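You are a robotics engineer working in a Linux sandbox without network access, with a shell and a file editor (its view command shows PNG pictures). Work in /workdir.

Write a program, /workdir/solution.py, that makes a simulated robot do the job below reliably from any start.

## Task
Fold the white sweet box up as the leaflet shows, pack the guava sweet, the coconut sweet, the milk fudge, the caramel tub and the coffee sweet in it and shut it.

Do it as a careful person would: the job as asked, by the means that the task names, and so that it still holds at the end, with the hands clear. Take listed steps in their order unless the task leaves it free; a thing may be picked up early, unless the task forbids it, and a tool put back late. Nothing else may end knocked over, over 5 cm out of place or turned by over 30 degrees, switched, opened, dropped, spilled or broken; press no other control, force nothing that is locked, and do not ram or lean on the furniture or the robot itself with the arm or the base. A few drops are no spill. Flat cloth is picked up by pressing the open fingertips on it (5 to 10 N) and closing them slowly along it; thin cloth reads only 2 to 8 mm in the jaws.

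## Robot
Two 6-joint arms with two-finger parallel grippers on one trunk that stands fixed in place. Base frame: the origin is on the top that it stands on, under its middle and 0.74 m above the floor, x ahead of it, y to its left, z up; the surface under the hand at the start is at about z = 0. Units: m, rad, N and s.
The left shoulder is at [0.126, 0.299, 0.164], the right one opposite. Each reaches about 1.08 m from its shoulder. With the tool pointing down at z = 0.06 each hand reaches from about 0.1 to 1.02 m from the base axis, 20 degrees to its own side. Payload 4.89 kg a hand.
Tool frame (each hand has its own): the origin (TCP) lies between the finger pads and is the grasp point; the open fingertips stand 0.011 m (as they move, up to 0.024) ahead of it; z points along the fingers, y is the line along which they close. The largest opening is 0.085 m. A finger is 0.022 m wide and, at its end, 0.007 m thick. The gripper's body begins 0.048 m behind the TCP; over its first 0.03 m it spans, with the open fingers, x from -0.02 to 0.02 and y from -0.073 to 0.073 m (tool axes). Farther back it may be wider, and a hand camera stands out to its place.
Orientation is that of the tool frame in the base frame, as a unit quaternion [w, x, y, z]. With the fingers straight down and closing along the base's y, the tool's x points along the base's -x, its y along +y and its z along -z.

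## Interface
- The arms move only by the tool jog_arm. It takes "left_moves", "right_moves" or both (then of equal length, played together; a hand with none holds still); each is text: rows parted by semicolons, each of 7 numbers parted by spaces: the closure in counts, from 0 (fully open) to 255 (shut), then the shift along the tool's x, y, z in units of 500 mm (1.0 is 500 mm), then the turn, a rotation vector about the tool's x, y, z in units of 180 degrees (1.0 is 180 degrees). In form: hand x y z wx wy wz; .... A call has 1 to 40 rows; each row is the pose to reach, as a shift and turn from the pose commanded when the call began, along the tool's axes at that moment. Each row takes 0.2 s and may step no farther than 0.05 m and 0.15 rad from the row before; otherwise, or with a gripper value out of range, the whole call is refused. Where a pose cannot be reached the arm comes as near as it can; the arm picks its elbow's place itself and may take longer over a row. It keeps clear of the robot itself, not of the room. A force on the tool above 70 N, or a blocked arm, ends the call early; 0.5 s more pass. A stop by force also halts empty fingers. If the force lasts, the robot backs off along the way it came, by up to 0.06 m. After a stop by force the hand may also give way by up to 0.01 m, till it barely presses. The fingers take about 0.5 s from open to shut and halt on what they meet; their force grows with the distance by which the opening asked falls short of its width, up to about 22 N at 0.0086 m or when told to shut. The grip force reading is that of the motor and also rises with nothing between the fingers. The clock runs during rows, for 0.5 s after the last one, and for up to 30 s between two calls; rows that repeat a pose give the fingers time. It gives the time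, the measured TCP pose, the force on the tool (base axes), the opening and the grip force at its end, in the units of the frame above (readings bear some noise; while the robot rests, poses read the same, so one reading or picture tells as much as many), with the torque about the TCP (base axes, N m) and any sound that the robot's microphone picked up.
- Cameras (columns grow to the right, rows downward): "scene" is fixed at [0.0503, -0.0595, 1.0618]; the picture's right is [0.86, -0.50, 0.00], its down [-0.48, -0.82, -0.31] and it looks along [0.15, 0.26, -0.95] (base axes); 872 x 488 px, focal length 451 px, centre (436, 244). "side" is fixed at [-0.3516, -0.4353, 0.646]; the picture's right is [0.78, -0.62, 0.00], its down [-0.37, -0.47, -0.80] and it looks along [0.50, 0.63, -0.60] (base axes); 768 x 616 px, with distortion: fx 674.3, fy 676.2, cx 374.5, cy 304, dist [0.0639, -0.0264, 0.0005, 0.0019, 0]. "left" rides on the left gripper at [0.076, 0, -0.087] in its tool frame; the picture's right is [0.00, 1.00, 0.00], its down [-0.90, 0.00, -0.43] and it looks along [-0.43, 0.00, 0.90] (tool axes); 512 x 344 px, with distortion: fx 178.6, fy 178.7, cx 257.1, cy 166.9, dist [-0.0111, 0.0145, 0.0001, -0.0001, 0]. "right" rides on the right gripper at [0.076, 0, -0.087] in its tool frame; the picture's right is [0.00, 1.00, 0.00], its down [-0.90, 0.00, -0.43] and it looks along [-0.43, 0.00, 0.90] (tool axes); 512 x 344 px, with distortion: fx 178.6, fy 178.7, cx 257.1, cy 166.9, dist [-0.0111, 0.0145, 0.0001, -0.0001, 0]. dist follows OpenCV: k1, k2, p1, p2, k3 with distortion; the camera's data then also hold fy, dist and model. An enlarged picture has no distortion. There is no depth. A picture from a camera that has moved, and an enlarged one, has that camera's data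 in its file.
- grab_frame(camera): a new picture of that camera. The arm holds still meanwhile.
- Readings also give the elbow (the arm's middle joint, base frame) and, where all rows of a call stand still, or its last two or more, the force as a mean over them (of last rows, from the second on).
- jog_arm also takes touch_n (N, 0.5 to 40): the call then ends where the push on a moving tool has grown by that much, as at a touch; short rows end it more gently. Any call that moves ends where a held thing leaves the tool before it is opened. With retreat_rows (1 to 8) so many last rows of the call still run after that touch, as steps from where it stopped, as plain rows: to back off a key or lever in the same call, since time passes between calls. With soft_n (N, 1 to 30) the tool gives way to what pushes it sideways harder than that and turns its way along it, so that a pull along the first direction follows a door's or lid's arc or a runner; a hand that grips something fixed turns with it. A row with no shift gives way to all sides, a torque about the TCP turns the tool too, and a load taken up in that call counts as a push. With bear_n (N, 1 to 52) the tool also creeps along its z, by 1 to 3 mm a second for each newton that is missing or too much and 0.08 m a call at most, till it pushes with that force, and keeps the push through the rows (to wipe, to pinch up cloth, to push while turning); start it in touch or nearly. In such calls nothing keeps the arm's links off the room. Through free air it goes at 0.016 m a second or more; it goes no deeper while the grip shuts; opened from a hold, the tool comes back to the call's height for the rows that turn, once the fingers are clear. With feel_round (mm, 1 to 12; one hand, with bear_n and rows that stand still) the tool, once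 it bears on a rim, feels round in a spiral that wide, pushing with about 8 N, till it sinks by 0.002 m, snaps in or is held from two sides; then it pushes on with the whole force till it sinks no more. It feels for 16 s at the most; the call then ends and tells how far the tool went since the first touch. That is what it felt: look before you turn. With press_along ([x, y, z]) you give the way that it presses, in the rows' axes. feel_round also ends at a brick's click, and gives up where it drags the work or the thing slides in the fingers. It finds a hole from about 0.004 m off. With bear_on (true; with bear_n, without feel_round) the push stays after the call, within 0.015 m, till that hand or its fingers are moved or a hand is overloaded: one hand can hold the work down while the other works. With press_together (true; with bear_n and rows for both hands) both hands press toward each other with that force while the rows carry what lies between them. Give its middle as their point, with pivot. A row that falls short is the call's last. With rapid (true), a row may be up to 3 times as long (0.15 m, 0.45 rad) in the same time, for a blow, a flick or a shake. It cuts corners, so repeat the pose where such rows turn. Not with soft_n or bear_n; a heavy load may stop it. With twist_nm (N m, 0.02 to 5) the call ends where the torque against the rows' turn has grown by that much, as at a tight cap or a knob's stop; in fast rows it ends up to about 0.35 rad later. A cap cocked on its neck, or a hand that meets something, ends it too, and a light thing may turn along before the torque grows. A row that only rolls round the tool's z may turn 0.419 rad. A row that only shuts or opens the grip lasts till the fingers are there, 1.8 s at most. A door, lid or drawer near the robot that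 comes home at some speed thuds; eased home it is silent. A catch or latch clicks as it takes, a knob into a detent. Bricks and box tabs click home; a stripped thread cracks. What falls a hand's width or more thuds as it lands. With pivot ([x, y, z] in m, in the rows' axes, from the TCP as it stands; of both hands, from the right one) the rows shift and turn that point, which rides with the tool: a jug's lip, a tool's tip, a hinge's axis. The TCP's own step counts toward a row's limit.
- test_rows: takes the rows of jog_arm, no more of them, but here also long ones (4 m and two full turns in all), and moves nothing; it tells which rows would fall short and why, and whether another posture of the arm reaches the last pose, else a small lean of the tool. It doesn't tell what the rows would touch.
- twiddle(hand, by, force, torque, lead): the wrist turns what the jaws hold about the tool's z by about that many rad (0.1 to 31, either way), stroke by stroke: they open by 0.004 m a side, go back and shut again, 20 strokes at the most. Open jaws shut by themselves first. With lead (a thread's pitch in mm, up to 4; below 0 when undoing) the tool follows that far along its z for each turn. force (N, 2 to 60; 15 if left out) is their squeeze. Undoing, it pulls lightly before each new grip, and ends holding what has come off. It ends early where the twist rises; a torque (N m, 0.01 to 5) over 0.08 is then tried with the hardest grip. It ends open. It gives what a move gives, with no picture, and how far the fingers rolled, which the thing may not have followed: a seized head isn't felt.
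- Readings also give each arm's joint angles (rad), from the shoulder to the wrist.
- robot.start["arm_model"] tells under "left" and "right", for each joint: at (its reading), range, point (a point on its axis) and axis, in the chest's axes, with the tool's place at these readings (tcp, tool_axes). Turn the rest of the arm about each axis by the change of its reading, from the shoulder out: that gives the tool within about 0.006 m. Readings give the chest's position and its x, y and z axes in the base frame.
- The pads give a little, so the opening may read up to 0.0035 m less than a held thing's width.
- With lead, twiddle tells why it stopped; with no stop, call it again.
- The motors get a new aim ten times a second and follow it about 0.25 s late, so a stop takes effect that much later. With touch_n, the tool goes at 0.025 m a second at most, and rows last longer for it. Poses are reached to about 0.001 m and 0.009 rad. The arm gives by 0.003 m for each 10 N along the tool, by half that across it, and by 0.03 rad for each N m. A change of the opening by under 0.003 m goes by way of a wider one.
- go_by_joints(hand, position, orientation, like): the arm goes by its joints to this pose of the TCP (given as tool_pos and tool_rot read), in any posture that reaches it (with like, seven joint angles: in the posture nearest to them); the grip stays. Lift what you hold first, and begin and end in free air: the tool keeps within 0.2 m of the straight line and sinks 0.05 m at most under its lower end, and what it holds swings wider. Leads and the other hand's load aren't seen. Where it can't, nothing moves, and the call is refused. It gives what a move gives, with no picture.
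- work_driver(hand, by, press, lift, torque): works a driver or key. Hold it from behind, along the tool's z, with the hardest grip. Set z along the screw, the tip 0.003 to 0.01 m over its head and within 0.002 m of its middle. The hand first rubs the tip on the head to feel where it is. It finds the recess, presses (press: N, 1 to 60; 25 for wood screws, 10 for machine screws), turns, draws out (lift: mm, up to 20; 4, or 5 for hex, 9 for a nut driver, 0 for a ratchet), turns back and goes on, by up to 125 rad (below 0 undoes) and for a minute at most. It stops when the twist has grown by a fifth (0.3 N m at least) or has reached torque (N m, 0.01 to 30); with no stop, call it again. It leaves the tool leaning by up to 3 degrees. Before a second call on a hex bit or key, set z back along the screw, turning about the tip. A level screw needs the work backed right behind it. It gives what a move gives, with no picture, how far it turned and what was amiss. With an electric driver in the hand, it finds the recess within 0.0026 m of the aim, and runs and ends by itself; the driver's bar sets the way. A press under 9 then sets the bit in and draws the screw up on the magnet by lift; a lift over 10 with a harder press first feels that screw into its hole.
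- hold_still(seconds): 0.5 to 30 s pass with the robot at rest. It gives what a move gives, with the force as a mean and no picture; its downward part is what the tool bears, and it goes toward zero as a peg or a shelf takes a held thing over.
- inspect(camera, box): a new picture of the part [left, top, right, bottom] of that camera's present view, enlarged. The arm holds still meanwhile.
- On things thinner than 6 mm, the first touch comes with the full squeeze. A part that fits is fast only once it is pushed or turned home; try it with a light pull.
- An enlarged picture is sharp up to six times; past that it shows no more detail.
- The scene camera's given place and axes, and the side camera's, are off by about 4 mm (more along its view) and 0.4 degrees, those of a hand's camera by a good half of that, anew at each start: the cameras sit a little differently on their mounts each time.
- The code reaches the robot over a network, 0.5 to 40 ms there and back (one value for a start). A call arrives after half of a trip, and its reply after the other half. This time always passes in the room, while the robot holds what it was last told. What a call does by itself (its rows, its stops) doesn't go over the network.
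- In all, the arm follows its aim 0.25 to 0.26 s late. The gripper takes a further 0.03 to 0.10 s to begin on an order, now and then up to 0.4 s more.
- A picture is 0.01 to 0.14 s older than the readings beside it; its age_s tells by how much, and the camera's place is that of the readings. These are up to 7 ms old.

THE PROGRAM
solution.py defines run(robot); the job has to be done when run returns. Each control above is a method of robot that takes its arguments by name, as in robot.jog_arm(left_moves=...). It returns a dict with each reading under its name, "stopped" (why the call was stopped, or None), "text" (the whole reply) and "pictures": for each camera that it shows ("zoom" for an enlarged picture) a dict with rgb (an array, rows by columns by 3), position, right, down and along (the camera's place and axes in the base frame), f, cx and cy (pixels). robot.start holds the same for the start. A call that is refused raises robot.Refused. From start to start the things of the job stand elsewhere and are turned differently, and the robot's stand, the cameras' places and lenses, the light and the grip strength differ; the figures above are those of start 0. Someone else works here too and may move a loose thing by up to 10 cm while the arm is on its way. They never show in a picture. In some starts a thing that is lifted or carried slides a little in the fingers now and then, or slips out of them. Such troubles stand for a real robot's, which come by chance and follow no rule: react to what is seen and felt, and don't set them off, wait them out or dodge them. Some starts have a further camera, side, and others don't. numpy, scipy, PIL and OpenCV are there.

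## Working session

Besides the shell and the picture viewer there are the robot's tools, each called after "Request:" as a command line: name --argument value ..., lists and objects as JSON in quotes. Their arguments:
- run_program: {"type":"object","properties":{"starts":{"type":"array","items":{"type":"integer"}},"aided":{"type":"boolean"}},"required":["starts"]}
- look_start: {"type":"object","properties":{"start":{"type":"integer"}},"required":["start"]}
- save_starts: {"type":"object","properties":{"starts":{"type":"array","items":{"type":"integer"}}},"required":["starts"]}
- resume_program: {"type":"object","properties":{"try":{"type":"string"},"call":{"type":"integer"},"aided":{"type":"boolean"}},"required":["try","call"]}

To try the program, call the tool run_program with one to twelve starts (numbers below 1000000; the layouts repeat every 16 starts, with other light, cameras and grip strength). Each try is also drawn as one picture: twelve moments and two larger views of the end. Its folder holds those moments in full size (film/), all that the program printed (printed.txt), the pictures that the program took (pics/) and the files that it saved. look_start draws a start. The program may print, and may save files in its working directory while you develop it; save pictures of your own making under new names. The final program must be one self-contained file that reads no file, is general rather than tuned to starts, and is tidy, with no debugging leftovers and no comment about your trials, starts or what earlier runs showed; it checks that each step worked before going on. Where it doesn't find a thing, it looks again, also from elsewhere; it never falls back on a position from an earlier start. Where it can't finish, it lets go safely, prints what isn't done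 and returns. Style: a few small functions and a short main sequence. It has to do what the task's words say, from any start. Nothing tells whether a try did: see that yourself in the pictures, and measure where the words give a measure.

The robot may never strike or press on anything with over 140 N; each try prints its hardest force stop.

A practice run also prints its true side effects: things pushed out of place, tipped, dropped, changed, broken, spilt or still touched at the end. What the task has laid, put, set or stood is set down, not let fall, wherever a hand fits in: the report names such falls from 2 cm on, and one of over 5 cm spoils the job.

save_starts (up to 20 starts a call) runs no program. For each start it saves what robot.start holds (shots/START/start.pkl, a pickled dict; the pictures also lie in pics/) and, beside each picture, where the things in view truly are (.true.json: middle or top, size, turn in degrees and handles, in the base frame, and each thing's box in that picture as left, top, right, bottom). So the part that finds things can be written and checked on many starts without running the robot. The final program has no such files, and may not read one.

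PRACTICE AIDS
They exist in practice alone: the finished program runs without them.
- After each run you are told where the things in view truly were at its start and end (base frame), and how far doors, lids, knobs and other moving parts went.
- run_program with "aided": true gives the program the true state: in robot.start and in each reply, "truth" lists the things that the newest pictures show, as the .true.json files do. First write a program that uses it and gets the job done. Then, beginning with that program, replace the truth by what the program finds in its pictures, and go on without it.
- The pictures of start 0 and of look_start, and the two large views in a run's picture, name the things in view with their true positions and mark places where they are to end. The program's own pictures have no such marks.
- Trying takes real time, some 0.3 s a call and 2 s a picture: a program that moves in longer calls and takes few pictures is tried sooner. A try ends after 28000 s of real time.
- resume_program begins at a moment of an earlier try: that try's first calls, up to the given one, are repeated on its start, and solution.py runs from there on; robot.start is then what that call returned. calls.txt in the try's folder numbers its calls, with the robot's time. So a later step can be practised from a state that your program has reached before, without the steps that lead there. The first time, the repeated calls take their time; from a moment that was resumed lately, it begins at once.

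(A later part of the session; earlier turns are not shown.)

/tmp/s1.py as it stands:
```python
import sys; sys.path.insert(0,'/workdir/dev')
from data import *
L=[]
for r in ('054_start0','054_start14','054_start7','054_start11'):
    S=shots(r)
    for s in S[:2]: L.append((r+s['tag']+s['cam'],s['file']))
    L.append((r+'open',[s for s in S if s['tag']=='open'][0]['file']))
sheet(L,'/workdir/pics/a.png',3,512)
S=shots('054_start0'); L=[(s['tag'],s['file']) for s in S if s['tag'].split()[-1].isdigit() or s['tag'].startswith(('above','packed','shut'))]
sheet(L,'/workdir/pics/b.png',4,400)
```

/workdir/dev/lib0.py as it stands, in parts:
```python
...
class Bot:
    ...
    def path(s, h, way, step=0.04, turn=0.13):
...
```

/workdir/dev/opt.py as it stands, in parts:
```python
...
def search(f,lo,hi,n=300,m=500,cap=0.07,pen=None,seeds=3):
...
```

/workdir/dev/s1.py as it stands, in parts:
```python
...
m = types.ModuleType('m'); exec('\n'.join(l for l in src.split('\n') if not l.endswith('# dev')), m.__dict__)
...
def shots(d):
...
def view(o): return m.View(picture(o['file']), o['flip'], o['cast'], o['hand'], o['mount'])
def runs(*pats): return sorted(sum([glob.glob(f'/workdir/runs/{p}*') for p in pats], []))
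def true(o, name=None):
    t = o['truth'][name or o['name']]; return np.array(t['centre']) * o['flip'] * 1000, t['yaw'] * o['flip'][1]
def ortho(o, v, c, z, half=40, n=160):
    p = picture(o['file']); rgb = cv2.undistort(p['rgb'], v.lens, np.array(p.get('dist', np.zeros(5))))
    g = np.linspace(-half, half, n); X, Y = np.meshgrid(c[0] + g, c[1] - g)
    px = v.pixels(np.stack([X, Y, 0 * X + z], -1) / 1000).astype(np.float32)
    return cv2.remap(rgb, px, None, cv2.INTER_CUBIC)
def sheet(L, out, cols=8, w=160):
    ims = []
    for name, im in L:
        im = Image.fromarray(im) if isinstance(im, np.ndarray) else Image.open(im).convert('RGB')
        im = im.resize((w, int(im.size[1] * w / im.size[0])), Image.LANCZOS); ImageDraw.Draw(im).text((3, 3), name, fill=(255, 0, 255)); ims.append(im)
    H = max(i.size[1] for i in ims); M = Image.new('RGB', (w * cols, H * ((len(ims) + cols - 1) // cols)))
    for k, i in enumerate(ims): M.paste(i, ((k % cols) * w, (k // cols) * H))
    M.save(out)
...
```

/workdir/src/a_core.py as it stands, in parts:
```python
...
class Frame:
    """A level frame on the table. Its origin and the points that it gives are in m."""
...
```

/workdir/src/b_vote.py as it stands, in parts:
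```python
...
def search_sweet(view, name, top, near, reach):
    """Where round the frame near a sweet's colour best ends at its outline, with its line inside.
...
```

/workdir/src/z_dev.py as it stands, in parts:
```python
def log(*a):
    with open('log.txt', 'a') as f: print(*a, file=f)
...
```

Request:
run_program --starts '[1,2,7,10,12,15]' --aided true

```text
start 1: the program ran to its end; ended at 585 s after 344 calls; force stops 0; side effects: none; picture: runs/061_start1/film.png
truly, at the start (base frame, m): white sweet box middle [0.097, 0.189, 0.002], turned 177.0 degrees; guava sweet middle [0.315, 0.298, 0.018], turned -89.0 degrees; white sweet box inside top [0.097, 0.188, 0.003], turned 177.0 degrees; coconut sweet middle [0.311, 0.208, 0.018], turned -93.0 degrees; milk fudge middle [0.307, 0.118, 0.018], turned -99.0 degrees; caramel tub middle [0.302, 0.028, 0.018], turned -93.0 degrees; coffee sweet middle [0.298, -0.062, 0.018], turned -90.0 degrees; sweet box leaflet middle [0.509, 0.083, 0.133], turned -88.0 degrees; yellow face cloth middle [0.356, 0.613, 0.02], its own corners [[0.258, 0.627, 0.003], [0.335, 0.555, 0.003], [0.529, 0.632, 0.003], [0.325, 0.723, 0.005]], 34% lying open; sweets board middle [0.307, 0.118, 0.005], turned -93.0 degrees; white sweet box left back ear middle [0.208, 0.076, 0.002], turned to 0.0 degrees (shut 90.0, open 0.0); white sweet box left lid wing middle [0.193, -0.031, 0.002], turned to 0.0 degrees (shut 90.0, open 0.0); white sweet box left side middle [0.213, 0.184, 0.002], turned to 0.0 degrees (shut 90.0, open 0.0)
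truly, at the end (base frame, m): white sweet box middle [0.082, 0.199, 0.002], turned 90.0 degrees; guava sweet middle [0.113, 0.232, 0.012], turned -90.0 degrees; white sweet box inside top [0.081, 0.199, 0.003], turned 90.0 degrees; coconut sweet middle [0.05, 0.251, 0.012], turned -92.0 degrees; milk fudge middle [0.051, 0.196, 0.012], turned -90.0 degrees; caramel tub middle [0.05, 0.145, 0.012], turned -92.0 degrees; coffee sweet middle [0.11, 0.168, 0.012], turned -90.0 degrees; white sweet box wall top middle [0.163, 0.199, 0.051], turned to 87.9 degrees (shut 90.0, open 0.0); white sweet box lid flap middle [0.155, 0.199, 0.032], turned to 87.4 degrees (shut 90.0, open 0.0); white sweet box front wall middle [0.167, 0.199, 0.026], turned to 89.4 degrees (shut 90.0, open 0.0); white sweet box inner wall middle [0.16, 0.199, 0.027], turned to 91.3 degrees (shut 90.0, open 0.0); white sweet box back wall middle [-0.003, 0.198, 0.026], turned to 87.4 degrees (shut 90.0, open 0.0); white sweet box right front ear middle [0.163, 0.261, 0.026], turned to 89.6 degrees (shut 90.0, open 0.0); white sweet box left front ear middle [0.163, 0.137, 0.026], turned to 89.6 degrees (shut 90.0, open 0.0); white sweet box lid middle [0.075, 0.198, 0.051], turned to 92.1 degrees (shut 90.0, open 0.0); white sweet box left back ear middle [0.002, 0.134, 0.026], turned to 89.4 degrees (shut 90.0, open 0.0)
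truly, parts that move: white sweet box left back ear turns from 90 (shut) to 0 (open) degrees: 0 at the start, -78.8 to 172 on the way, 89.4 at the end; white sweet box left lid wing turns from 90 (shut) to 0 (open) degrees: 0 at the start, 0 to 172 on the way, 101.6 at the end; white sweet box left side turns from 90 (shut) to 0 (open) degrees: 0 at the start, 0 to 161.1 on the way, 90.2 at the end; white sweet box lid flap turns from 90 (shut) to 0 (open) degrees: 0 at the start, -38.3 to 102.4 on the way, 87.4 at the end; white sweet box lid turns from 90 (shut) to 0 (open) degrees: 0 at the start, -1.7 to 92.1 on the way, 92.1 at the end; white sweet box left front ear turns from 90 (shut) to 0 (open) degrees: -0 at the start, -78.9 to 172 on the way, 89.6 at the end; white sweet box front wall turns from 90 (shut) to 0 (open) degrees: -0 at the start, -0 to 90.6 on the way, 89.4 at the end; white sweet box back wall turns from 90 (shut) to 0 (open) degrees: -0 at the start, -1.3 to 90.6 on the way, 87.4 at the end
The box is folded, packed and shut.

start 2: the program ran to its end; ended at 576 s after 339 calls; force stops 0; side effects: none; picture: runs/061_start2/film.png
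truly, at the start (base frame, m): white sweet box middle [0.011, 0.196, 0.002], turned 162.0 degrees; guava sweet middle [0.248, 0.346, 0.018], turned -84.0 degrees; white sweet box inside top [0.011, 0.194, 0.003], turned 162.0 degrees; coconut sweet middle [0.251, 0.256, 0.018], turned -88.0 degrees; milk fudge middle [0.254, 0.166, 0.018], turned -94.0 degrees; caramel tub middle [0.257, 0.076, 0.018], turned -88.0 degrees; coffee sweet middle [0.259, -0.014, 0.018], turned -85.0 degrees; sweet box leaflet middle [0.437, 0.12, 0.133], turned -93.0 degrees; sweets board middle [0.254, 0.166, 0.005], turned -88.0 degrees; yellow face cloth middle [0.306, 0.663, 0.02], its own corners [[0.208, 0.677, 0.003], [0.285, 0.605, 0.003], [0.479, 0.682, 0.003], [0.275, 0.773, 0.005]], 34% lying open; white sweet box left side middle [0.122, 0.159, 0.002], turned to 0.0 degrees (shut 90.0, open 0.0); white sweet box left back ear middle [0.088, 0.057, 0.002], turned to 0.0 degrees (shut 90.0, open 0.0); white sweet box left front ear middle [0.156, 0.264, 0.002], turned to -0.0 degrees (shut 90.0, open 0.0); white sweet box left lid wing middle [0.045, -0.042, 0.002], turned to 0.0 degrees (shut 90.0, open 0.0)
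truly, at the end (base frame, m): white sweet box middle [0.086, 0.194, 0.002], turned 90.0 degrees; guava sweet middle [0.116, 0.225, 0.012], turned -91.0 degrees; coconut sweet middle [0.054, 0.247, 0.012], turned -88.0 degrees; milk fudge middle [0.054, 0.195, 0.012], turned -89.0 degrees; caramel tub middle [0.054, 0.144, 0.012], turned -88.0 degrees; coffee sweet middle [0.113, 0.164, 0.012], turned -90.0 degrees; white sweet box wall top middle [0.167, 0.194, 0.051], turned to 88.8 degrees (shut 90.0, open 0.0); white sweet box lid flap middle [0.158, 0.194, 0.031], turned to 87.2 degrees (shut 90.0, open 0.0); white sweet box front wall middle [0.17, 0.194, 0.026], turned to 89.4 degrees (shut 90.0, open 0.0); white sweet box inner wall middle [0.163, 0.194, 0.027], turned to 90.4 degrees (shut 90.0, open 0.0); white sweet box back wall middle [0.0, 0.194, 0.026], turned to 87.5 degrees (shut 90.0, open 0.0); white sweet box right front ear middle [0.166, 0.256, 0.026], turned to 89.6 degrees (shut 90.0, open 0.0); white sweet box left front ear middle [0.167, 0.132, 0.026], turned to 89.6 degrees (shut 90.0, open 0.0); white sweet box lid middle [0.079, 0.194, 0.051], turned to 92.4 degrees (shut 90.0, open 0.0); white sweet box right back ear middle [0.005, 0.258, 0.026], turned to 89.4 degrees (shut 90.0, open 0.0); white sweet box left back ear middle [0.005, 0.13, 0.026], turned to 89.4 degrees (shut 90.0, open 0.0)
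truly, parts that move: white sweet box left side turns from 90 (shut) to 0 (open) degrees: 0 at the start, 0 to 161.3 on the way, 90 at the end; white sweet box left back ear turns from 90 (shut) to 0 (open) degrees: 0 at the start, -78.9 to 172 on the way, 89.4 at the end; white sweet box left front ear turns from 90 (shut) to 0 (open) degrees: -0 at the start, -78.9 to 172 on the way, 89.6 at the end; white sweet box left lid wing turns from 90 (shut) to 0 (open) degrees: 0 at the start, 0 to 172 on the way, 101.4 at the end; white sweet box front wall turns from 90 (shut) to 0 (open) degrees: -0 at the start, -0 to 90.5 on the way, 89.4 at the end; white sweet box wall top turns from 90 (shut) to 0 (open) degrees: -0 at the start, -0 to 97.6 on the way, 88.8 at the end; white sweet box inner wall turns from 90 (shut) to 0 (open) degrees: -0 at the start, -0 to 109.6 on the way, 90.4 at the end; white sweet box back wall turns from 90 (shut) to 0 (open) degrees: -0 at the start, -0.7 to 90.6 on the way, 87.5 at the end
The box is folded, packed and shut.

start 7: the program ran to its end; ended at 526 s after 318 calls; force stops 0; side effects: none; picture: runs/061_start7/film.png
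truly, at the start (base frame, m): white sweet box middle [0.014, 0.187, 0.002], turned -178.0 degrees; guava sweet middle [0.262, 0.352, 0.018], turned -89.0 degrees; white sweet box inside top [0.014, 0.185, 0.003], turned -178.0 degrees; coconut sweet middle [0.258, 0.262, 0.018], turned -93.0 degrees; milk fudge middle [0.254, 0.172, 0.018], turned -99.0 degrees; caramel tub middle [0.249, 0.083, 0.018], turned -93.0 degrees; coffee sweet middle [0.245, -0.007, 0.018], turned -90.0 degrees; sweet box leaflet middle [0.471, 0.202, 0.133], turned -79.0 degrees; yellow face cloth middle [0.306, 0.663, 0.02], its own corners [[0.208, 0.677, 0.003], [0.285, 0.605, 0.003], [0.479, 0.682, 0.003], [0.275, 0.773, 0.005]], 34% lying open; sweets board middle [0.254, 0.172, 0.005], turned -93.0 degrees; white sweet box left back ear middle [0.134, 0.083, 0.002], turned to 0.0 degrees (shut 90.0, open 0.0); white sweet box left lid wing middle [0.128, -0.024, 0.002], turned to 0.0 degrees (shut 90.0, open 0.0); red sock middle [0.295, -0.303, 0.008], its own corners (two of the hem, then the upper outer ends) [[0.153, -0.271, 0.012], [0.289, -0.369, 0.008], [0.446, -0.291, 0.011], [0.418, -0.242, 0.016]], the middle of its top edge [0.266, -0.299, 0.006], 100% lying open; red sock middle [0.294, -0.299, 0.002], its own corners (two of the hem, then the upper outer ends) [[0.152, -0.267, 0.004], [0.289, -0.366, 0.002], [0.447, -0.288, 0.003], [0.417, -0.236, 0.006]], the middle of its top edge [0.266, -0.295, 0.001], 100% lying open; white sweet box left front ear middle [0.125, 0.301, 0.002], turned to -0.0 degrees (shut 90.0, open 0.0)
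truly, at the end (base frame, m): white sweet box middle [0.055, 0.195, 0.002], turned 87.0 degrees; guava sweet middle [0.09, 0.221, 0.012], turned -96.0 degrees; white sweet box inside top [0.053, 0.195, 0.003], turned 87.0 degrees; coconut sweet middle [0.032, 0.249, 0.012], turned -95.0 degrees; milk fudge middle [0.2, 0.183, 0.014], turned -98.0 degrees; caramel tub middle [0.249, 0.083, 0.018], turned -93.0 degrees; coffee sweet middle [0.245, -0.007, 0.018], turned -90.0 degrees; white sweet box wall top middle [0.136, 0.191, 0.051], turned to 88.8 degrees (shut 90.0, open 0.0); white sweet box lid flap middle [-0.203, 0.209, 0.134], turned to 55.1 degrees (shut 90.0, open 0.0); white sweet box left front ear middle [0.133, 0.129, 0.026], turned to 89.6 degrees (shut 90.0, open 0.0); white sweet box front wall middle [0.139, 0.191, 0.026], turned to 89.4 degrees (shut 90.0, open 0.0); white sweet box inner wall middle [0.132, 0.191, 0.027], turned to 90.3 degrees (shut 90.0, open 0.0); sweets board middle [0.253, 0.172, 0.005], turned -93.0 degrees; white sweet box right front ear middle [0.139, 0.253, 0.026], turned to 89.6 degrees (shut 90.0, open 0.0); white sweet box left side middle [0.05, 0.104, 0.026], turned to 90.1 degrees (shut 90.0, open 0.0); white sweet box right side middle [0.06, 0.286, 0.026], turned to 90.1 degrees (shut 90.0, open 0.0)
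truly, parts that move: white sweet box left back ear turns from 90 (shut) to 0 (open) degrees: 0 at the start, -78.9 to 172 on the way, 91 at the end; white sweet box left lid wing turns from 90 (shut) to 0 (open) degrees: 0 at the start, 0 to 170.7 on the way, 101.2 at the end; white sweet box left front ear turns from 90 (shut) to 0 (open) degrees: -0 at the start, -78.9 to 172 on the way, 89.6 at the end; white sweet box lid flap turns from 90 (shut) to 0 (open) degrees: 0 at the start, -38.5 to 99.1 on the way, 55.1 at the end; white sweet box lid turns from 90 (shut) to 0 (open) degrees: 0 at the start, -1.6 to 6.7 on the way, 0.2 at the end; white sweet box left side turns from 90 (shut) to 0 (open) degrees: 0 at the start, 0 to 161.2 on the way, 90.1 at the end; white sweet box front wall turns from 90 (shut) to 0 (open) degrees: -0 at the start, -0 to 90.6 on the way, 89.4 at the end; white sweet box back wall turns from 90 (shut) to 0 (open) degrees: -0 at the start, -0.1 to 90.6 on the way, 37.1 at the end
Trying again: the milk fudge has slipped out.
Trying again: a finger meets something beside the milk fudge.
Trying again: a finger meets something beside the milk fudge.
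Trying again: a finger meets something beside the milk fudge.
Trying again: a finger meets something beside the milk fudge.
Trying again: a finger meets something beside the milk fudge.
Stopped: the milk fudge does not get into the box. Not done: pack the sweets, shut the box.

start 10: the program ran to its end; ended at 592 s after 350 calls; force stops 0; side effects: none; picture: runs/061_start10/film.png
truly, at the start (base frame, m): white sweet box middle [0.114, 0.175, 0.002], turned 179.0 degrees; guava sweet middle [0.315, 0.35, 0.018], turned -86.0 degrees; white sweet box inside top [0.114, 0.173, 0.003], turned 179.0 degrees; coconut sweet middle [0.315, 0.26, 0.018], turned -90.0 degrees; milk fudge middle [0.315, 0.17, 0.018], turned -96.0 degrees; caramel tub middle [0.315, 0.08, 0.018], turned -90.0 degrees; coffee sweet middle [0.315, -0.01, 0.018], turned -87.0 degrees; sweet box leaflet middle [0.511, 0.136, 0.133], turned -93.0 degrees; yellow face cloth middle [0.356, 0.663, 0.02], its own corners [[0.258, 0.677, 0.003], [0.335, 0.605, 0.003], [0.529, 0.682, 0.003], [0.325, 0.773, 0.005]], 34% lying open; sweets board middle [0.315, 0.17, 0.005], turned -90.0 degrees; white sweet box left back ear middle [0.228, 0.065, 0.002], turned to 0.0 degrees (shut 90.0, open 0.0); white sweet box left side middle [0.23, 0.173, 0.002], turned to 0.0 degrees (shut 90.0, open 0.0); white sweet box left lid wing middle [0.217, -0.042, 0.002], turned to 0.0 degrees (shut 90.0, open 0.0); white sweet box left front ear middle [0.231, 0.283, 0.002], turned to -0.0 degrees (shut 90.0, open 0.0); white sweet box back wall middle [0.112, 0.066, 0.002], turned to -0.0 degrees (shut 90.0, open 0.0); white sweet box lid middle [0.111, -0.038, 0.002], turned to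 0.0 degrees (shut 90.0, open 0.0)
truly, at the end (base frame, m): white sweet box middle [0.081, 0.196, 0.002], turned 90.0 degrees; guava sweet middle [0.112, 0.226, 0.012], turned -92.0 degrees; white sweet box inside top [0.079, 0.196, 0.003], turned 90.0 degrees; coconut sweet middle [0.051, 0.248, 0.012], turned -90.0 degrees; milk fudge middle [0.05, 0.195, 0.012], turned -90.0 degrees; caramel tub middle [0.05, 0.142, 0.012], turned -89.0 degrees; coffee sweet middle [0.109, 0.164, 0.012], turned -89.0 degrees; white sweet box wall top middle [0.162, 0.197, 0.051], turned to 91.1 degrees (shut 90.0, open 0.0); white sweet box lid flap middle [0.154, 0.196, 0.03], turned to 87.0 degrees (shut 90.0, open 0.0); white sweet box front wall middle [0.165, 0.197, 0.026], turned to 89.4 degrees (shut 90.0, open 0.0); white sweet box inner wall middle [0.158, 0.197, 0.026], turned to 88.1 degrees (shut 90.0, open 0.0); white sweet box back wall middle [-0.004, 0.196, 0.026], turned to 87.5 degrees (shut 90.0, open 0.0); white sweet box right front ear middle [0.162, 0.259, 0.026], turned to 89.6 degrees (shut 90.0, open 0.0); white sweet box left front ear middle [0.162, 0.134, 0.026], turned to 89.6 degrees (shut 90.0, open 0.0); white sweet box lid middle [0.074, 0.196, 0.05], turned to 92.6 degrees (shut 90.0, open 0.0); white sweet box left back ear middle [0.0, 0.132, 0.026], turned to 89.4 degrees (shut 90.0, open 0.0)
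truly, parts that move: white sweet box left back ear turns from 90 (shut) to 0 (open) degrees: 0 at the start, -78.9 to 172 on the way, 89.4 at the end; white sweet box left side turns from 90 (shut) to 0 (open) degrees: 0 at the start, 0 to 161.3 on the way, 90.1 at the end; white sweet box left lid wing turns from 90 (shut) to 0 (open) degrees: 0 at the start, 0 to 172 on the way, 101.6 at the end; white sweet box left front ear turns from 90 (shut) to 0 (open) degrees: -0 at the start, -78.9 to 172 on the way, 89.6 at the end; white sweet box back wall turns from 90 (shut) to 0 (open) degrees: -0 at the start, -0.6 to 90.5 on the way, 87.5 at the end; white sweet box lid turns from 90 (shut) to 0 (open) degrees: 0 at the start, -1.6 to 92.6 on the way, 92.6 at the end; white sweet box lid flap turns from 90 (shut) to 0 (open) degrees: 0 at the start, -40 to 101.4 on the way, 87 at the end; white sweet box front wall turns from 90 (shut) to 0 (open) degrees: -0 at the start, -0 to 90.6 on the way, 89.4 at the end
The box is folded, packed and shut.

start 12: the program ran to its end; ended at 599 s after 349 calls; force stops 0; side effects: none; picture: runs/061_start12/film.png
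truly, at the start (base frame, m): white sweet box middle [0.085, 0.176, 0.002], turned -179.0 degrees; guava sweet middle [0.299, 0.297, 0.018], turned -86.0 degrees; white sweet box inside top [0.085, 0.175, 0.003], turned -179.0 degrees; coconut sweet middle [0.299, 0.207, 0.018], turned -90.0 degrees; milk fudge middle [0.298, 0.117, 0.018], turned -96.0 degrees; caramel tub middle [0.298, 0.027, 0.018], turned -90.0 degrees; coffee sweet middle [0.298, -0.063, 0.018], turned -87.0 degrees; sweet box leaflet middle [0.513, 0.045, 0.133], turned -73.0 degrees; yellow face cloth middle [0.356, 0.613, 0.02], its own corners [[0.258, 0.627, 0.003], [0.335, 0.555, 0.003], [0.529, 0.632, 0.003], [0.325, 0.723, 0.005]], 34% lying open; sweets board middle [0.298, 0.117, 0.005], turned -90.0 degrees; white sweet box left front ear middle [0.2, 0.288, 0.002], turned to -0.0 degrees (shut 90.0, open 0.0); white sweet box left back ear middle [0.203, 0.07, 0.002], turned to 0.0 degrees (shut 90.0, open 0.0); white sweet box left lid wing middle [0.195, -0.037, 0.002], turned to 0.0 degrees (shut 90.0, open 0.0)
truly, at the end (base frame, m): white sweet box middle [0.087, 0.193, 0.002], turned 91.0 degrees; guava sweet middle [0.117, 0.22, 0.012], turned -91.0 degrees; white sweet box inside top [0.085, 0.192, 0.003], turned 91.0 degrees; coconut sweet middle [0.054, 0.244, 0.012], turned -89.0 degrees; milk fudge middle [0.056, 0.195, 0.012], turned -89.0 degrees; caramel tub middle [0.053, 0.141, 0.012], turned -87.0 degrees; coffee sweet middle [0.113, 0.167, 0.012], turned -90.0 degrees; white sweet box wall top middle [0.168, 0.194, 0.051], turned to 87.5 degrees (shut 90.0, open 0.0); white sweet box lid flap middle [0.159, 0.194, 0.029], turned to 86.7 degrees (shut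 90.0, open 0.0); white sweet box front wall middle [0.171, 0.194, 0.026], turned to 89.4 degrees (shut 90.0, open 0.0); white sweet box inner wall middle [0.164, 0.194, 0.027], turned to 91.7 degrees (shut 90.0, open 0.0); white sweet box back wall middle [0.001, 0.191, 0.026], turned to 87.5 degrees (shut 90.0, open 0.0); white sweet box right front ear middle [0.166, 0.256, 0.026], turned to 89.6 degrees (shut 90.0, open 0.0); white sweet box left front ear middle [0.169, 0.132, 0.026], turned to 89.6 degrees (shut 90.0, open 0.0); white sweet box lid middle [0.079, 0.192, 0.05], turned to 92.9 degrees (shut 90.0, open 0.0); white sweet box left back ear middle [0.007, 0.127, 0.026], turned to 89.4 degrees (shut 90.0, open 0.0)
truly, parts that move: white sweet box left front ear turns from 90 (shut) to 0 (open) degrees: -0 at the start, -78.8 to 172 on the way, 89.6 at the end; white sweet box left back ear turns from 90 (shut) to 0 (open) degrees: 0 at the start, -78.9 to 172 on the way, 89.4 at the end; white sweet box left lid wing turns from 90 (shut) to 0 (open) degrees: 0 at the start, 0 to 172 on the way, 101.5 at the end; white sweet box lid flap turns from 90 (shut) to 0 (open) degrees: 0 at the start, -37.9 to 101.8 on the way, 86.7 at the end; white sweet box lid turns from 90 (shut) to 0 (open) degrees: 0 at the start, -1.5 to 92.9 on the way, 92.9 at the end; white sweet box left side turns from 90 (shut) to 0 (open) degrees: 0 at the start, 0 to 161.2 on the way, 90.1 at the end; white sweet box front wall turns from 90 (shut) to 0 (open) degrees: -0 at the start, -0 to 90.6 on the way, 89.4 at the end; white sweet box wall top turns from 90 (shut) to 0 (open) degrees: -0 at the start, -0 to 97.6 on the way, 87.5 at the end
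The box is folded, packed and shut.

start 15: the program ran to its end; ended at 602 s after 359 calls; force stops 0; side effects: none; picture: runs/061_start15/film.png
truly, at the start (base frame, m): white sweet box middle [0.07, 0.223, 0.002], turned -160.0 degrees; guava sweet middle [0.321, 0.348, 0.018], turned -86.0 degrees; white sweet box inside top [0.071, 0.222, 0.003], turned -160.0 degrees; coconut sweet middle [0.321, 0.258, 0.018], turned -90.0 degrees; milk fudge middle [0.322, 0.168, 0.018], turned -96.0 degrees; caramel tub middle [0.322, 0.078, 0.018], turned -90.0 degrees; coffee sweet middle [0.322, -0.012, 0.018], turned -87.0 degrees; sweet box leaflet middle [0.517, 0.21, 0.133], turned -85.0 degrees; yellow face cloth middle [0.356, 0.663, 0.02], its own corners [[0.258, 0.677, 0.003], [0.335, 0.606, 0.003], [0.529, 0.682, 0.003], [0.325, 0.773, 0.005]], 34% lying open; sweets board middle [0.322, 0.168, 0.005], turned -90.0 degrees; white sweet box left lid wing middle [0.244, 0.057, 0.002], turned to 0.0 degrees (shut 90.0, open 0.0); white sweet box left back ear middle [0.217, 0.162, 0.002], turned to 0.0 degrees (shut 90.0, open 0.0); white sweet box left front ear middle [0.142, 0.367, 0.002], turned to -0.0 degrees (shut 90.0, open 0.0); white sweet box left side middle [0.18, 0.263, 0.002], turned to 0.0 degrees (shut 90.0, open 0.0); white sweet box lid flap middle [0.177, -0.069, 0.002], turned to 0.0 degrees (shut 90.0, open 0.0); white sweet box lid middle [0.143, 0.024, 0.002], turned to 0.0 degrees (shut 90.0, open 0.0)
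truly, at the end (base frame, m): white sweet box middle [0.085, 0.195, 0.002], turned 90.0 degrees; guava sweet middle [0.114, 0.225, 0.012], turned -92.0 degrees; white sweet box inside top [0.083, 0.195, 0.003], turned 90.0 degrees; coconut sweet middle [0.051, 0.247, 0.012], turned -90.0 degrees; milk fudge middle [0.052, 0.194, 0.012], turned -90.0 degrees; caramel tub middle [0.05, 0.145, 0.012], turned -88.0 degrees; coffee sweet middle [0.111, 0.166, 0.012], turned -90.0 degrees; white sweet box wall top middle [0.166, 0.196, 0.051], turned to 88.8 degrees (shut 90.0, open 0.0); white sweet box lid flap middle [0.158, 0.196, 0.031], turned to 87.1 degrees (shut 90.0, open 0.0); white sweet box front wall middle [0.169, 0.196, 0.026], turned to 89.4 degrees (shut 90.0, open 0.0); white sweet box inner wall middle [0.162, 0.196, 0.027], turned to 90.3 degrees (shut 90.0, open 0.0); white sweet box back wall middle [0.0, 0.194, 0.026], turned to 87.5 degrees (shut 90.0, open 0.0); white sweet box right front ear middle [0.165, 0.258, 0.026], turned to 89.6 degrees (shut 90.0, open 0.0); white sweet box left front ear middle [0.166, 0.134, 0.026], turned to 89.6 degrees (shut 90.0, open 0.0); white sweet box lid middle [0.078, 0.195, 0.051], turned to 92.5 degrees (shut 90.0, open 0.0); white sweet box right back ear middle [0.003, 0.258, 0.026], turned to 89.4 degrees (shut 90.0, open 0.0)
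truly, parts that move: white sweet box left lid wing turns from 90 (shut) to 0 (open) degrees: 0 at the start, 0 to 172 on the way, 101.6 at the end; white sweet box left back ear turns from 90 (shut) to 0 (open) degrees: 0 at the start, -78.9 to 172 on the way, 89.4 at the end; white sweet box left front ear turns from 90 (shut) to 0 (open) degrees: -0 at the start, -78.9 to 172 on the way, 89.6 at the end; white sweet box left side turns from 90 (shut) to 0 (open) degrees: 0 at the start, 0 to 161.2 on the way, 90.1 at the end; white sweet box lid flap turns from 90 (shut) to 0 (open) degrees: 0 at the start, -38.8 to 99.9 on the way, 87.1 at the end; white sweet box lid turns from 90 (shut) to 0 (open) degrees: 0 at the start, -1.8 to 92.5 on the way, 92.5 at the end; white sweet box back wall turns from 90 (shut) to 0 (open) degrees: -0 at the start, -0.5 to 90.5 on the way, 87.5 at the end; white sweet box front wall turns from 90 (shut) to 0 (open) degrees: -0 at the start, -0.1 to 90.6 on the way, 89.4 at the end
Trying again: the milk fudge has slipped out.
The box is folded, packed and shut.
```

```bash
cd /workdir; python3 dev/stats.py 061; cat > dev/moves.py <<'EOF'
import sys,re,glob
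for f in sorted(sum([glob.glob(f'/workdir/runs/{a}*/log.txt') for a in sys.argv[1:]], [])):
    last={}; out=[]
    for l in open(f):
        if m:=re.search(r'spot (\S+) (far|100|38) (\[.*?\]) s(\S+) err (\[.*?\])',l):
            p=eval(m[3]); e=eval(m[5]); t=(p[0]-e[0],p[1]-e[1])
            if m[1] in last and abs(t[0]-last[m[1]][0])+abs(t[1]-last[m[1]][1])>4: out.append(f'{m[1]} moved {t[0]-last[m[1]][0]:.0f},{t[1]-last[m[1]][1]:.0f} at {m[2]}')
            last[m[1]]=t
        if (m:=re.search(r'spot (\S+) held .* z(\S+)',l)) and abs(float(m[2])-0.0795)>0.003: out.append(f'{m[1]} slid z{m[2]}')
    print(f.split('/')[-2], out)
EOF
python3 dev/moves.py 061
```

```text
061_start1 ['0.166/0.64'] q0.95 d1.3 e3.0/0.9 far:0.90 100:1.58 38:1.65 held:1.26 laid:1.63 F36 pin | 
061_start10 ['0.167/0.52'] q0.90 d1.3 e3.2/0.8 far:0.86 100:1.51 38:1.63 held:1.29 laid:1.69 F36 pin | 
061_start12 ['0.17/0.71'] q0.93 d1.4 e2.7/0.7 far:0.99 100:1.62 38:1.66 held:1.46 laid:1.69 F36 pin | 
061_start15 ['0.14/0.48'] q0.92 d1.1 e2.3/0.9 far:0.86 100:1.55 38:1.61 held:1.34 laid:1.66 F35 pin | RETRY the milk fudge has slipped out
061_start2 ['0.125/0.77'] q0.95 d1.2 e2.4/0.6 far:1.14 100:1.65 38:1.65 held:1.40 laid:1.72 F36 pin | 
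061_start7 ['0.138/0.76'] q0.88 d1.3 e2.2/0.7 far:0.78 100:1.22 38:1.45 held:1.49 laid:1.80 F33 pin | RETRY the milk fudge has slipped out; RETRY a finger meets something beside the milk fudge; searching [np.float64(1.44920704923452), np.float64(0.6533864541832669; RETRY a finger meets something beside the milk fudge; RETRY a finger meets something beside the milk fudge; RETRY a finger meets something beside the milk fudge; RETRY a finger meets something beside the milk fudge; FAILED the milk fudge does not get into the box
061_start1 ['milk slid z0.076', 'coff slid z0.075']
061_start10 ['coff slid z0.076']
061_start12 []
061_start15 ['guav slid z0.083', 'milk moved 11,4 at far']
061_start2 []
061_start7 ['milk moved -54,12 at far']
```

```bash
cd /workdir && awk '/STEP 6/{f=1} f' runs/061_start7/log.txt | sed -E 's/ (fw|lbe|rbe|lfe|rfe|ls|rs|llw|rlw|iw|wt)=[0-9]+;?//g' | cut -c1-150 | sed -n '18,48p'; grep -A12 "spot milk 38" runs/061_start15/log.txt | head -12 | cut -c1-120; python3 - <<'EOF'
import sys; sys.path.insert(0,'/workdir/dev')
from s1 import *
O=[o for o in shots('/workdir/runs/061_start7') if 'pack' in o['tag']]
k=[i for i,o in enumerate(O) if o.get('name')=='milk fudge'][0]
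sheet([(o['tag'][12:]+' '+str(o.get('how')),o['file']) for o in O[k+2:k+11]],'/workdir/pics/a.png',3,420)
print(O[k+6]['truth']['milk fudge'])
EOF
```

```text
[437.9] pinch coconut sweet r: p=[256,255,37] F=[-0.3,-0.7,-0.6] w=47.6 || BOX [80,194,2] -90 t0; lf=55;
[440.9] spot coco held [45,250,-90] s1.50 err [-0.5,1.5] z0.079 t0
[447.5] down 6.5 r: p=[47,239,31] F=[0.5,-1.3,2.9] w=47.6 || BOX [80,194,2] -90 t0; bw=37;
[449.9] spot coco laid [46,248,-90] s1.80 err [-0.9,0.9] z0.012 t0
[451.7] see pack_sweets/pack [79,196,-90] d0.2 q1.00 n251 err [-1.4,1.7,0.1]
[453.4] spot milk far [252,169,-100] s1.14 err [-2.0,-3.0] z0.018 t0
[454.9] spot milk 100 [252,170,-98] s1.55 err [-2.0,-2.3] z0.018 t0
[456.1] spot milk 38 [252,173,-98] s1.65 err [-2.0,1.0] z0.018 t0
[461.4] pinch milk fudge r: p=[252,167,36] F=[-0.1,0.1,-0.3] w=43.9 || BOX [80,194,2] -90 t0; lf=55;
   [464.4] ! stopped in row 7 (right hand): the held thing left the tool; the commanded pose is now the measured one
RETRY the milk fudge has slipped out
[468.9] see pack_sweets/pack [78,196,-90] d0.2 q1.00 n270 err [-1.5,1.6,0.1]
[470.5] spot milk far [201,189,-97] s0.78 err [0.7,5.0] z0.014 t13
[472.3] spot milk 100 [197,184,-100] s1.22 err [-2.7,-0.3] z0.014 t13
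[473.5] spot milk 38 [197,183,-98] s1.45 err [-2.7,-1.0] z0.014 t13
RETRY a finger meets something beside the milk fudge
   searching [np.float64(1.44920704923452), np.float64(0.6533864541832669), 164]
[480.0] see pack_sweets/pack [55,196,-93] d0.2 q0.88 n220 err [-0.9,0.8,0.4]
[482.0] spot milk far [200,180,-97] s0.79 err [0.0,-3.7] z0.014 t13
[483.6] spot milk 100 [197,180,-100] s1.31 err [-3.3,-4.3] z0.014 t13
[484.8] spot milk 38 [197,180,-98] s1.48 err [-2.7,-4.3] z0.014 t13
RETRY a finger meets something beside the milk fudge
[491.3] see pack_sweets/pack [55,196,-93] d0.2 q0.88 n253 err [-1.2,0.9,0.3]
[493.0] spot milk far [199,182,-92] s0.81 err [-1.3,-2.3] z0.014 t13
[494.5] spot milk 100 [197,183,-98] s1.32 err [-2.7,-1.0] z0.014 t13
[495.7] spot milk 38 [197,183,-100] s1.55 err [-2.7,-1.0] z0.014 t13
RETRY a finger meets something beside the milk fudge
[502.8] see pack_sweets/pack [55,196,-93] d0.2 q0.89 n235 err [-1.2,0.9,0.3]
[504.4] spot milk far [201,180,-100] s0.81 err [0.7,-3.3] z0.014 t13
[506.0] spot milk 100 [197,183,-98] s1.30 err [-2.7,0.0] z0.014 t13
[507.2] spot milk 38 [197,183,-98] s1.48 err [-2.7,0.0] z0.014 t13
[465.5] spot milk 38 [320,165,-97] s1.61 err [-1.8,-3.3] z0.018 t0
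[471.0] pinch milk fudge r: p=[320,162,36] F=[-0.3,0.2,0.4] w=44.0 || BOX [82,196,2] -90 t0; fw=89; iw=90; lf=56; lfe=90
   [473.2] ! stopped in row 3 (right hand): the held thing left the tool; the commanded pose is now the measured one
RETRY the milk fudge has slipped out
[478.9] see pack_sweets/pack [81,197,-90] d0.2 q1.00 n225 err [-1.4,0.9,-0.1]
[480.6] spot milk far [333,168,-83] s1.10 err [-0.1,-4.0] z0.018 t0
[482.1] spot milk 100 [332,173,-83] s1.58 err [-0.8,0.7] z0.018 t0
[483.4] spot milk 38 [332,173,-83] s1.63 err [-0.8,0.7] z0.018 t0
[487.8] pinch milk fudge r: p=[334,170,36] F=[0.0,-0.1,0.0] w=44.0 || BOX [82,196,2] -90 t0; fw=89; iw=90; lf=56; lfe=90
[491.3] spot milk held [50,199,-90] s1.86 err [-0.4,1.0] z0.08 t0
[497.9] down 6.5 r: p=[50,192,30] F=[0.3,0.2,0.7] w=44.0 || BOX [82,196,2] -90 t0; bw=36; fw=89; iw=90; lbe=90; lfe=90; 
[500.4] spot milk laid [50,196,-90] s1.77 err [-0.4,0.7] z0.012 t0Traceback (most recent call last):
  File "<stdin>", line 4, in <module>
IndexError: list index out of range
```

View /workdir/pics/a.png

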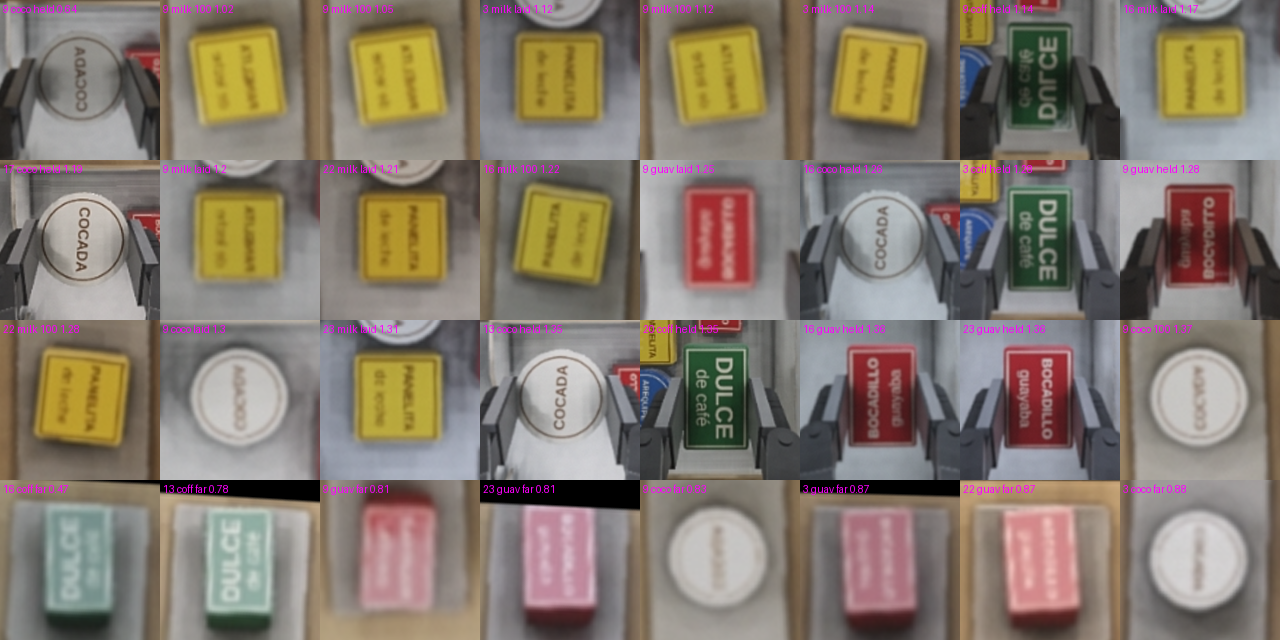

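```bash
cd /workdir && cat > dev/s2.py <<'EOF'
import sys; sys.path.insert(0,'/workdir/dev')
from s1 import *
R=collections.defaultdict(list); BAD=[]
for d in runs(*sys.argv[1:]):
    try: O=[o for o in shots(d) if o.get('how') in ('laid','100','38')]
    except AssertionError: continue
    for o in O:
        if o['how']!='laid' and o['name'][:3] not in ('cof','gua'): continue
        v=view(o); c,_=true(o)
        for n in m.SWEETS:
            t,_=true(o,n)
            if np.abs(t[:2]-c[:2]).max()<135: continue
            p,s=m.search_sweet(v,n,24,m.Frame(c[0],c[1],0),(108,108))
            R[n,o['how']].append(s); BAD.append((s,f"{o['run'][9:]} {n[:4]} {o['how']} {s:.2f}",o,p))
for k,a in sorted(R.items()): print(k,len(a),np.sort(a).round(2)[-4:])
BAD.sort(key=lambda b:-b[0])
sheet([(t,ortho(o,view(o),p.place,24)) for s,t,o,p in BAD[:16]],'/workdir/pics/a.png')
EOF
time python3 dev/s2.py 056 057
```

```text
('caramel tub', '100') 23 [0.35 0.35 0.36 0.37]
('caramel tub', '38') 23 [0.36 0.37 0.38 0.38]
('caramel tub', 'laid') 33 [0.4  0.41 0.41 0.44]
('coconut sweet', '100') 11 [0.6  0.62 0.65 0.74]
('coconut sweet', '38') 11 [0.65 0.66 0.66 0.66]
('coconut sweet', 'laid') 11 [0.57 0.59 0.62 0.63]
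('coffee sweet', '100') 12 [0.59 0.64 0.66 0.67]
('coffee sweet', '38') 12 [0.69 0.69 0.69 0.69]
('coffee sweet', 'laid') 44 [0.51 0.51 0.53 0.56]
('guava sweet', '100') 11 [0.49 0.49 0.5  0.51]
('guava sweet', '38') 11 [0.5  0.5  0.5  0.51]
('milk fudge', '100') 23 [0.48 0.48 0.48 0.6 ]
('milk fudge', '38') 23 [0.54 0.54 0.55 0.57]
('milk fudge', 'laid') 22 [0.46 0.47 0.47 0.47]
real	0m25.402s
user	0m25.450s
sys	0m0.227s
```

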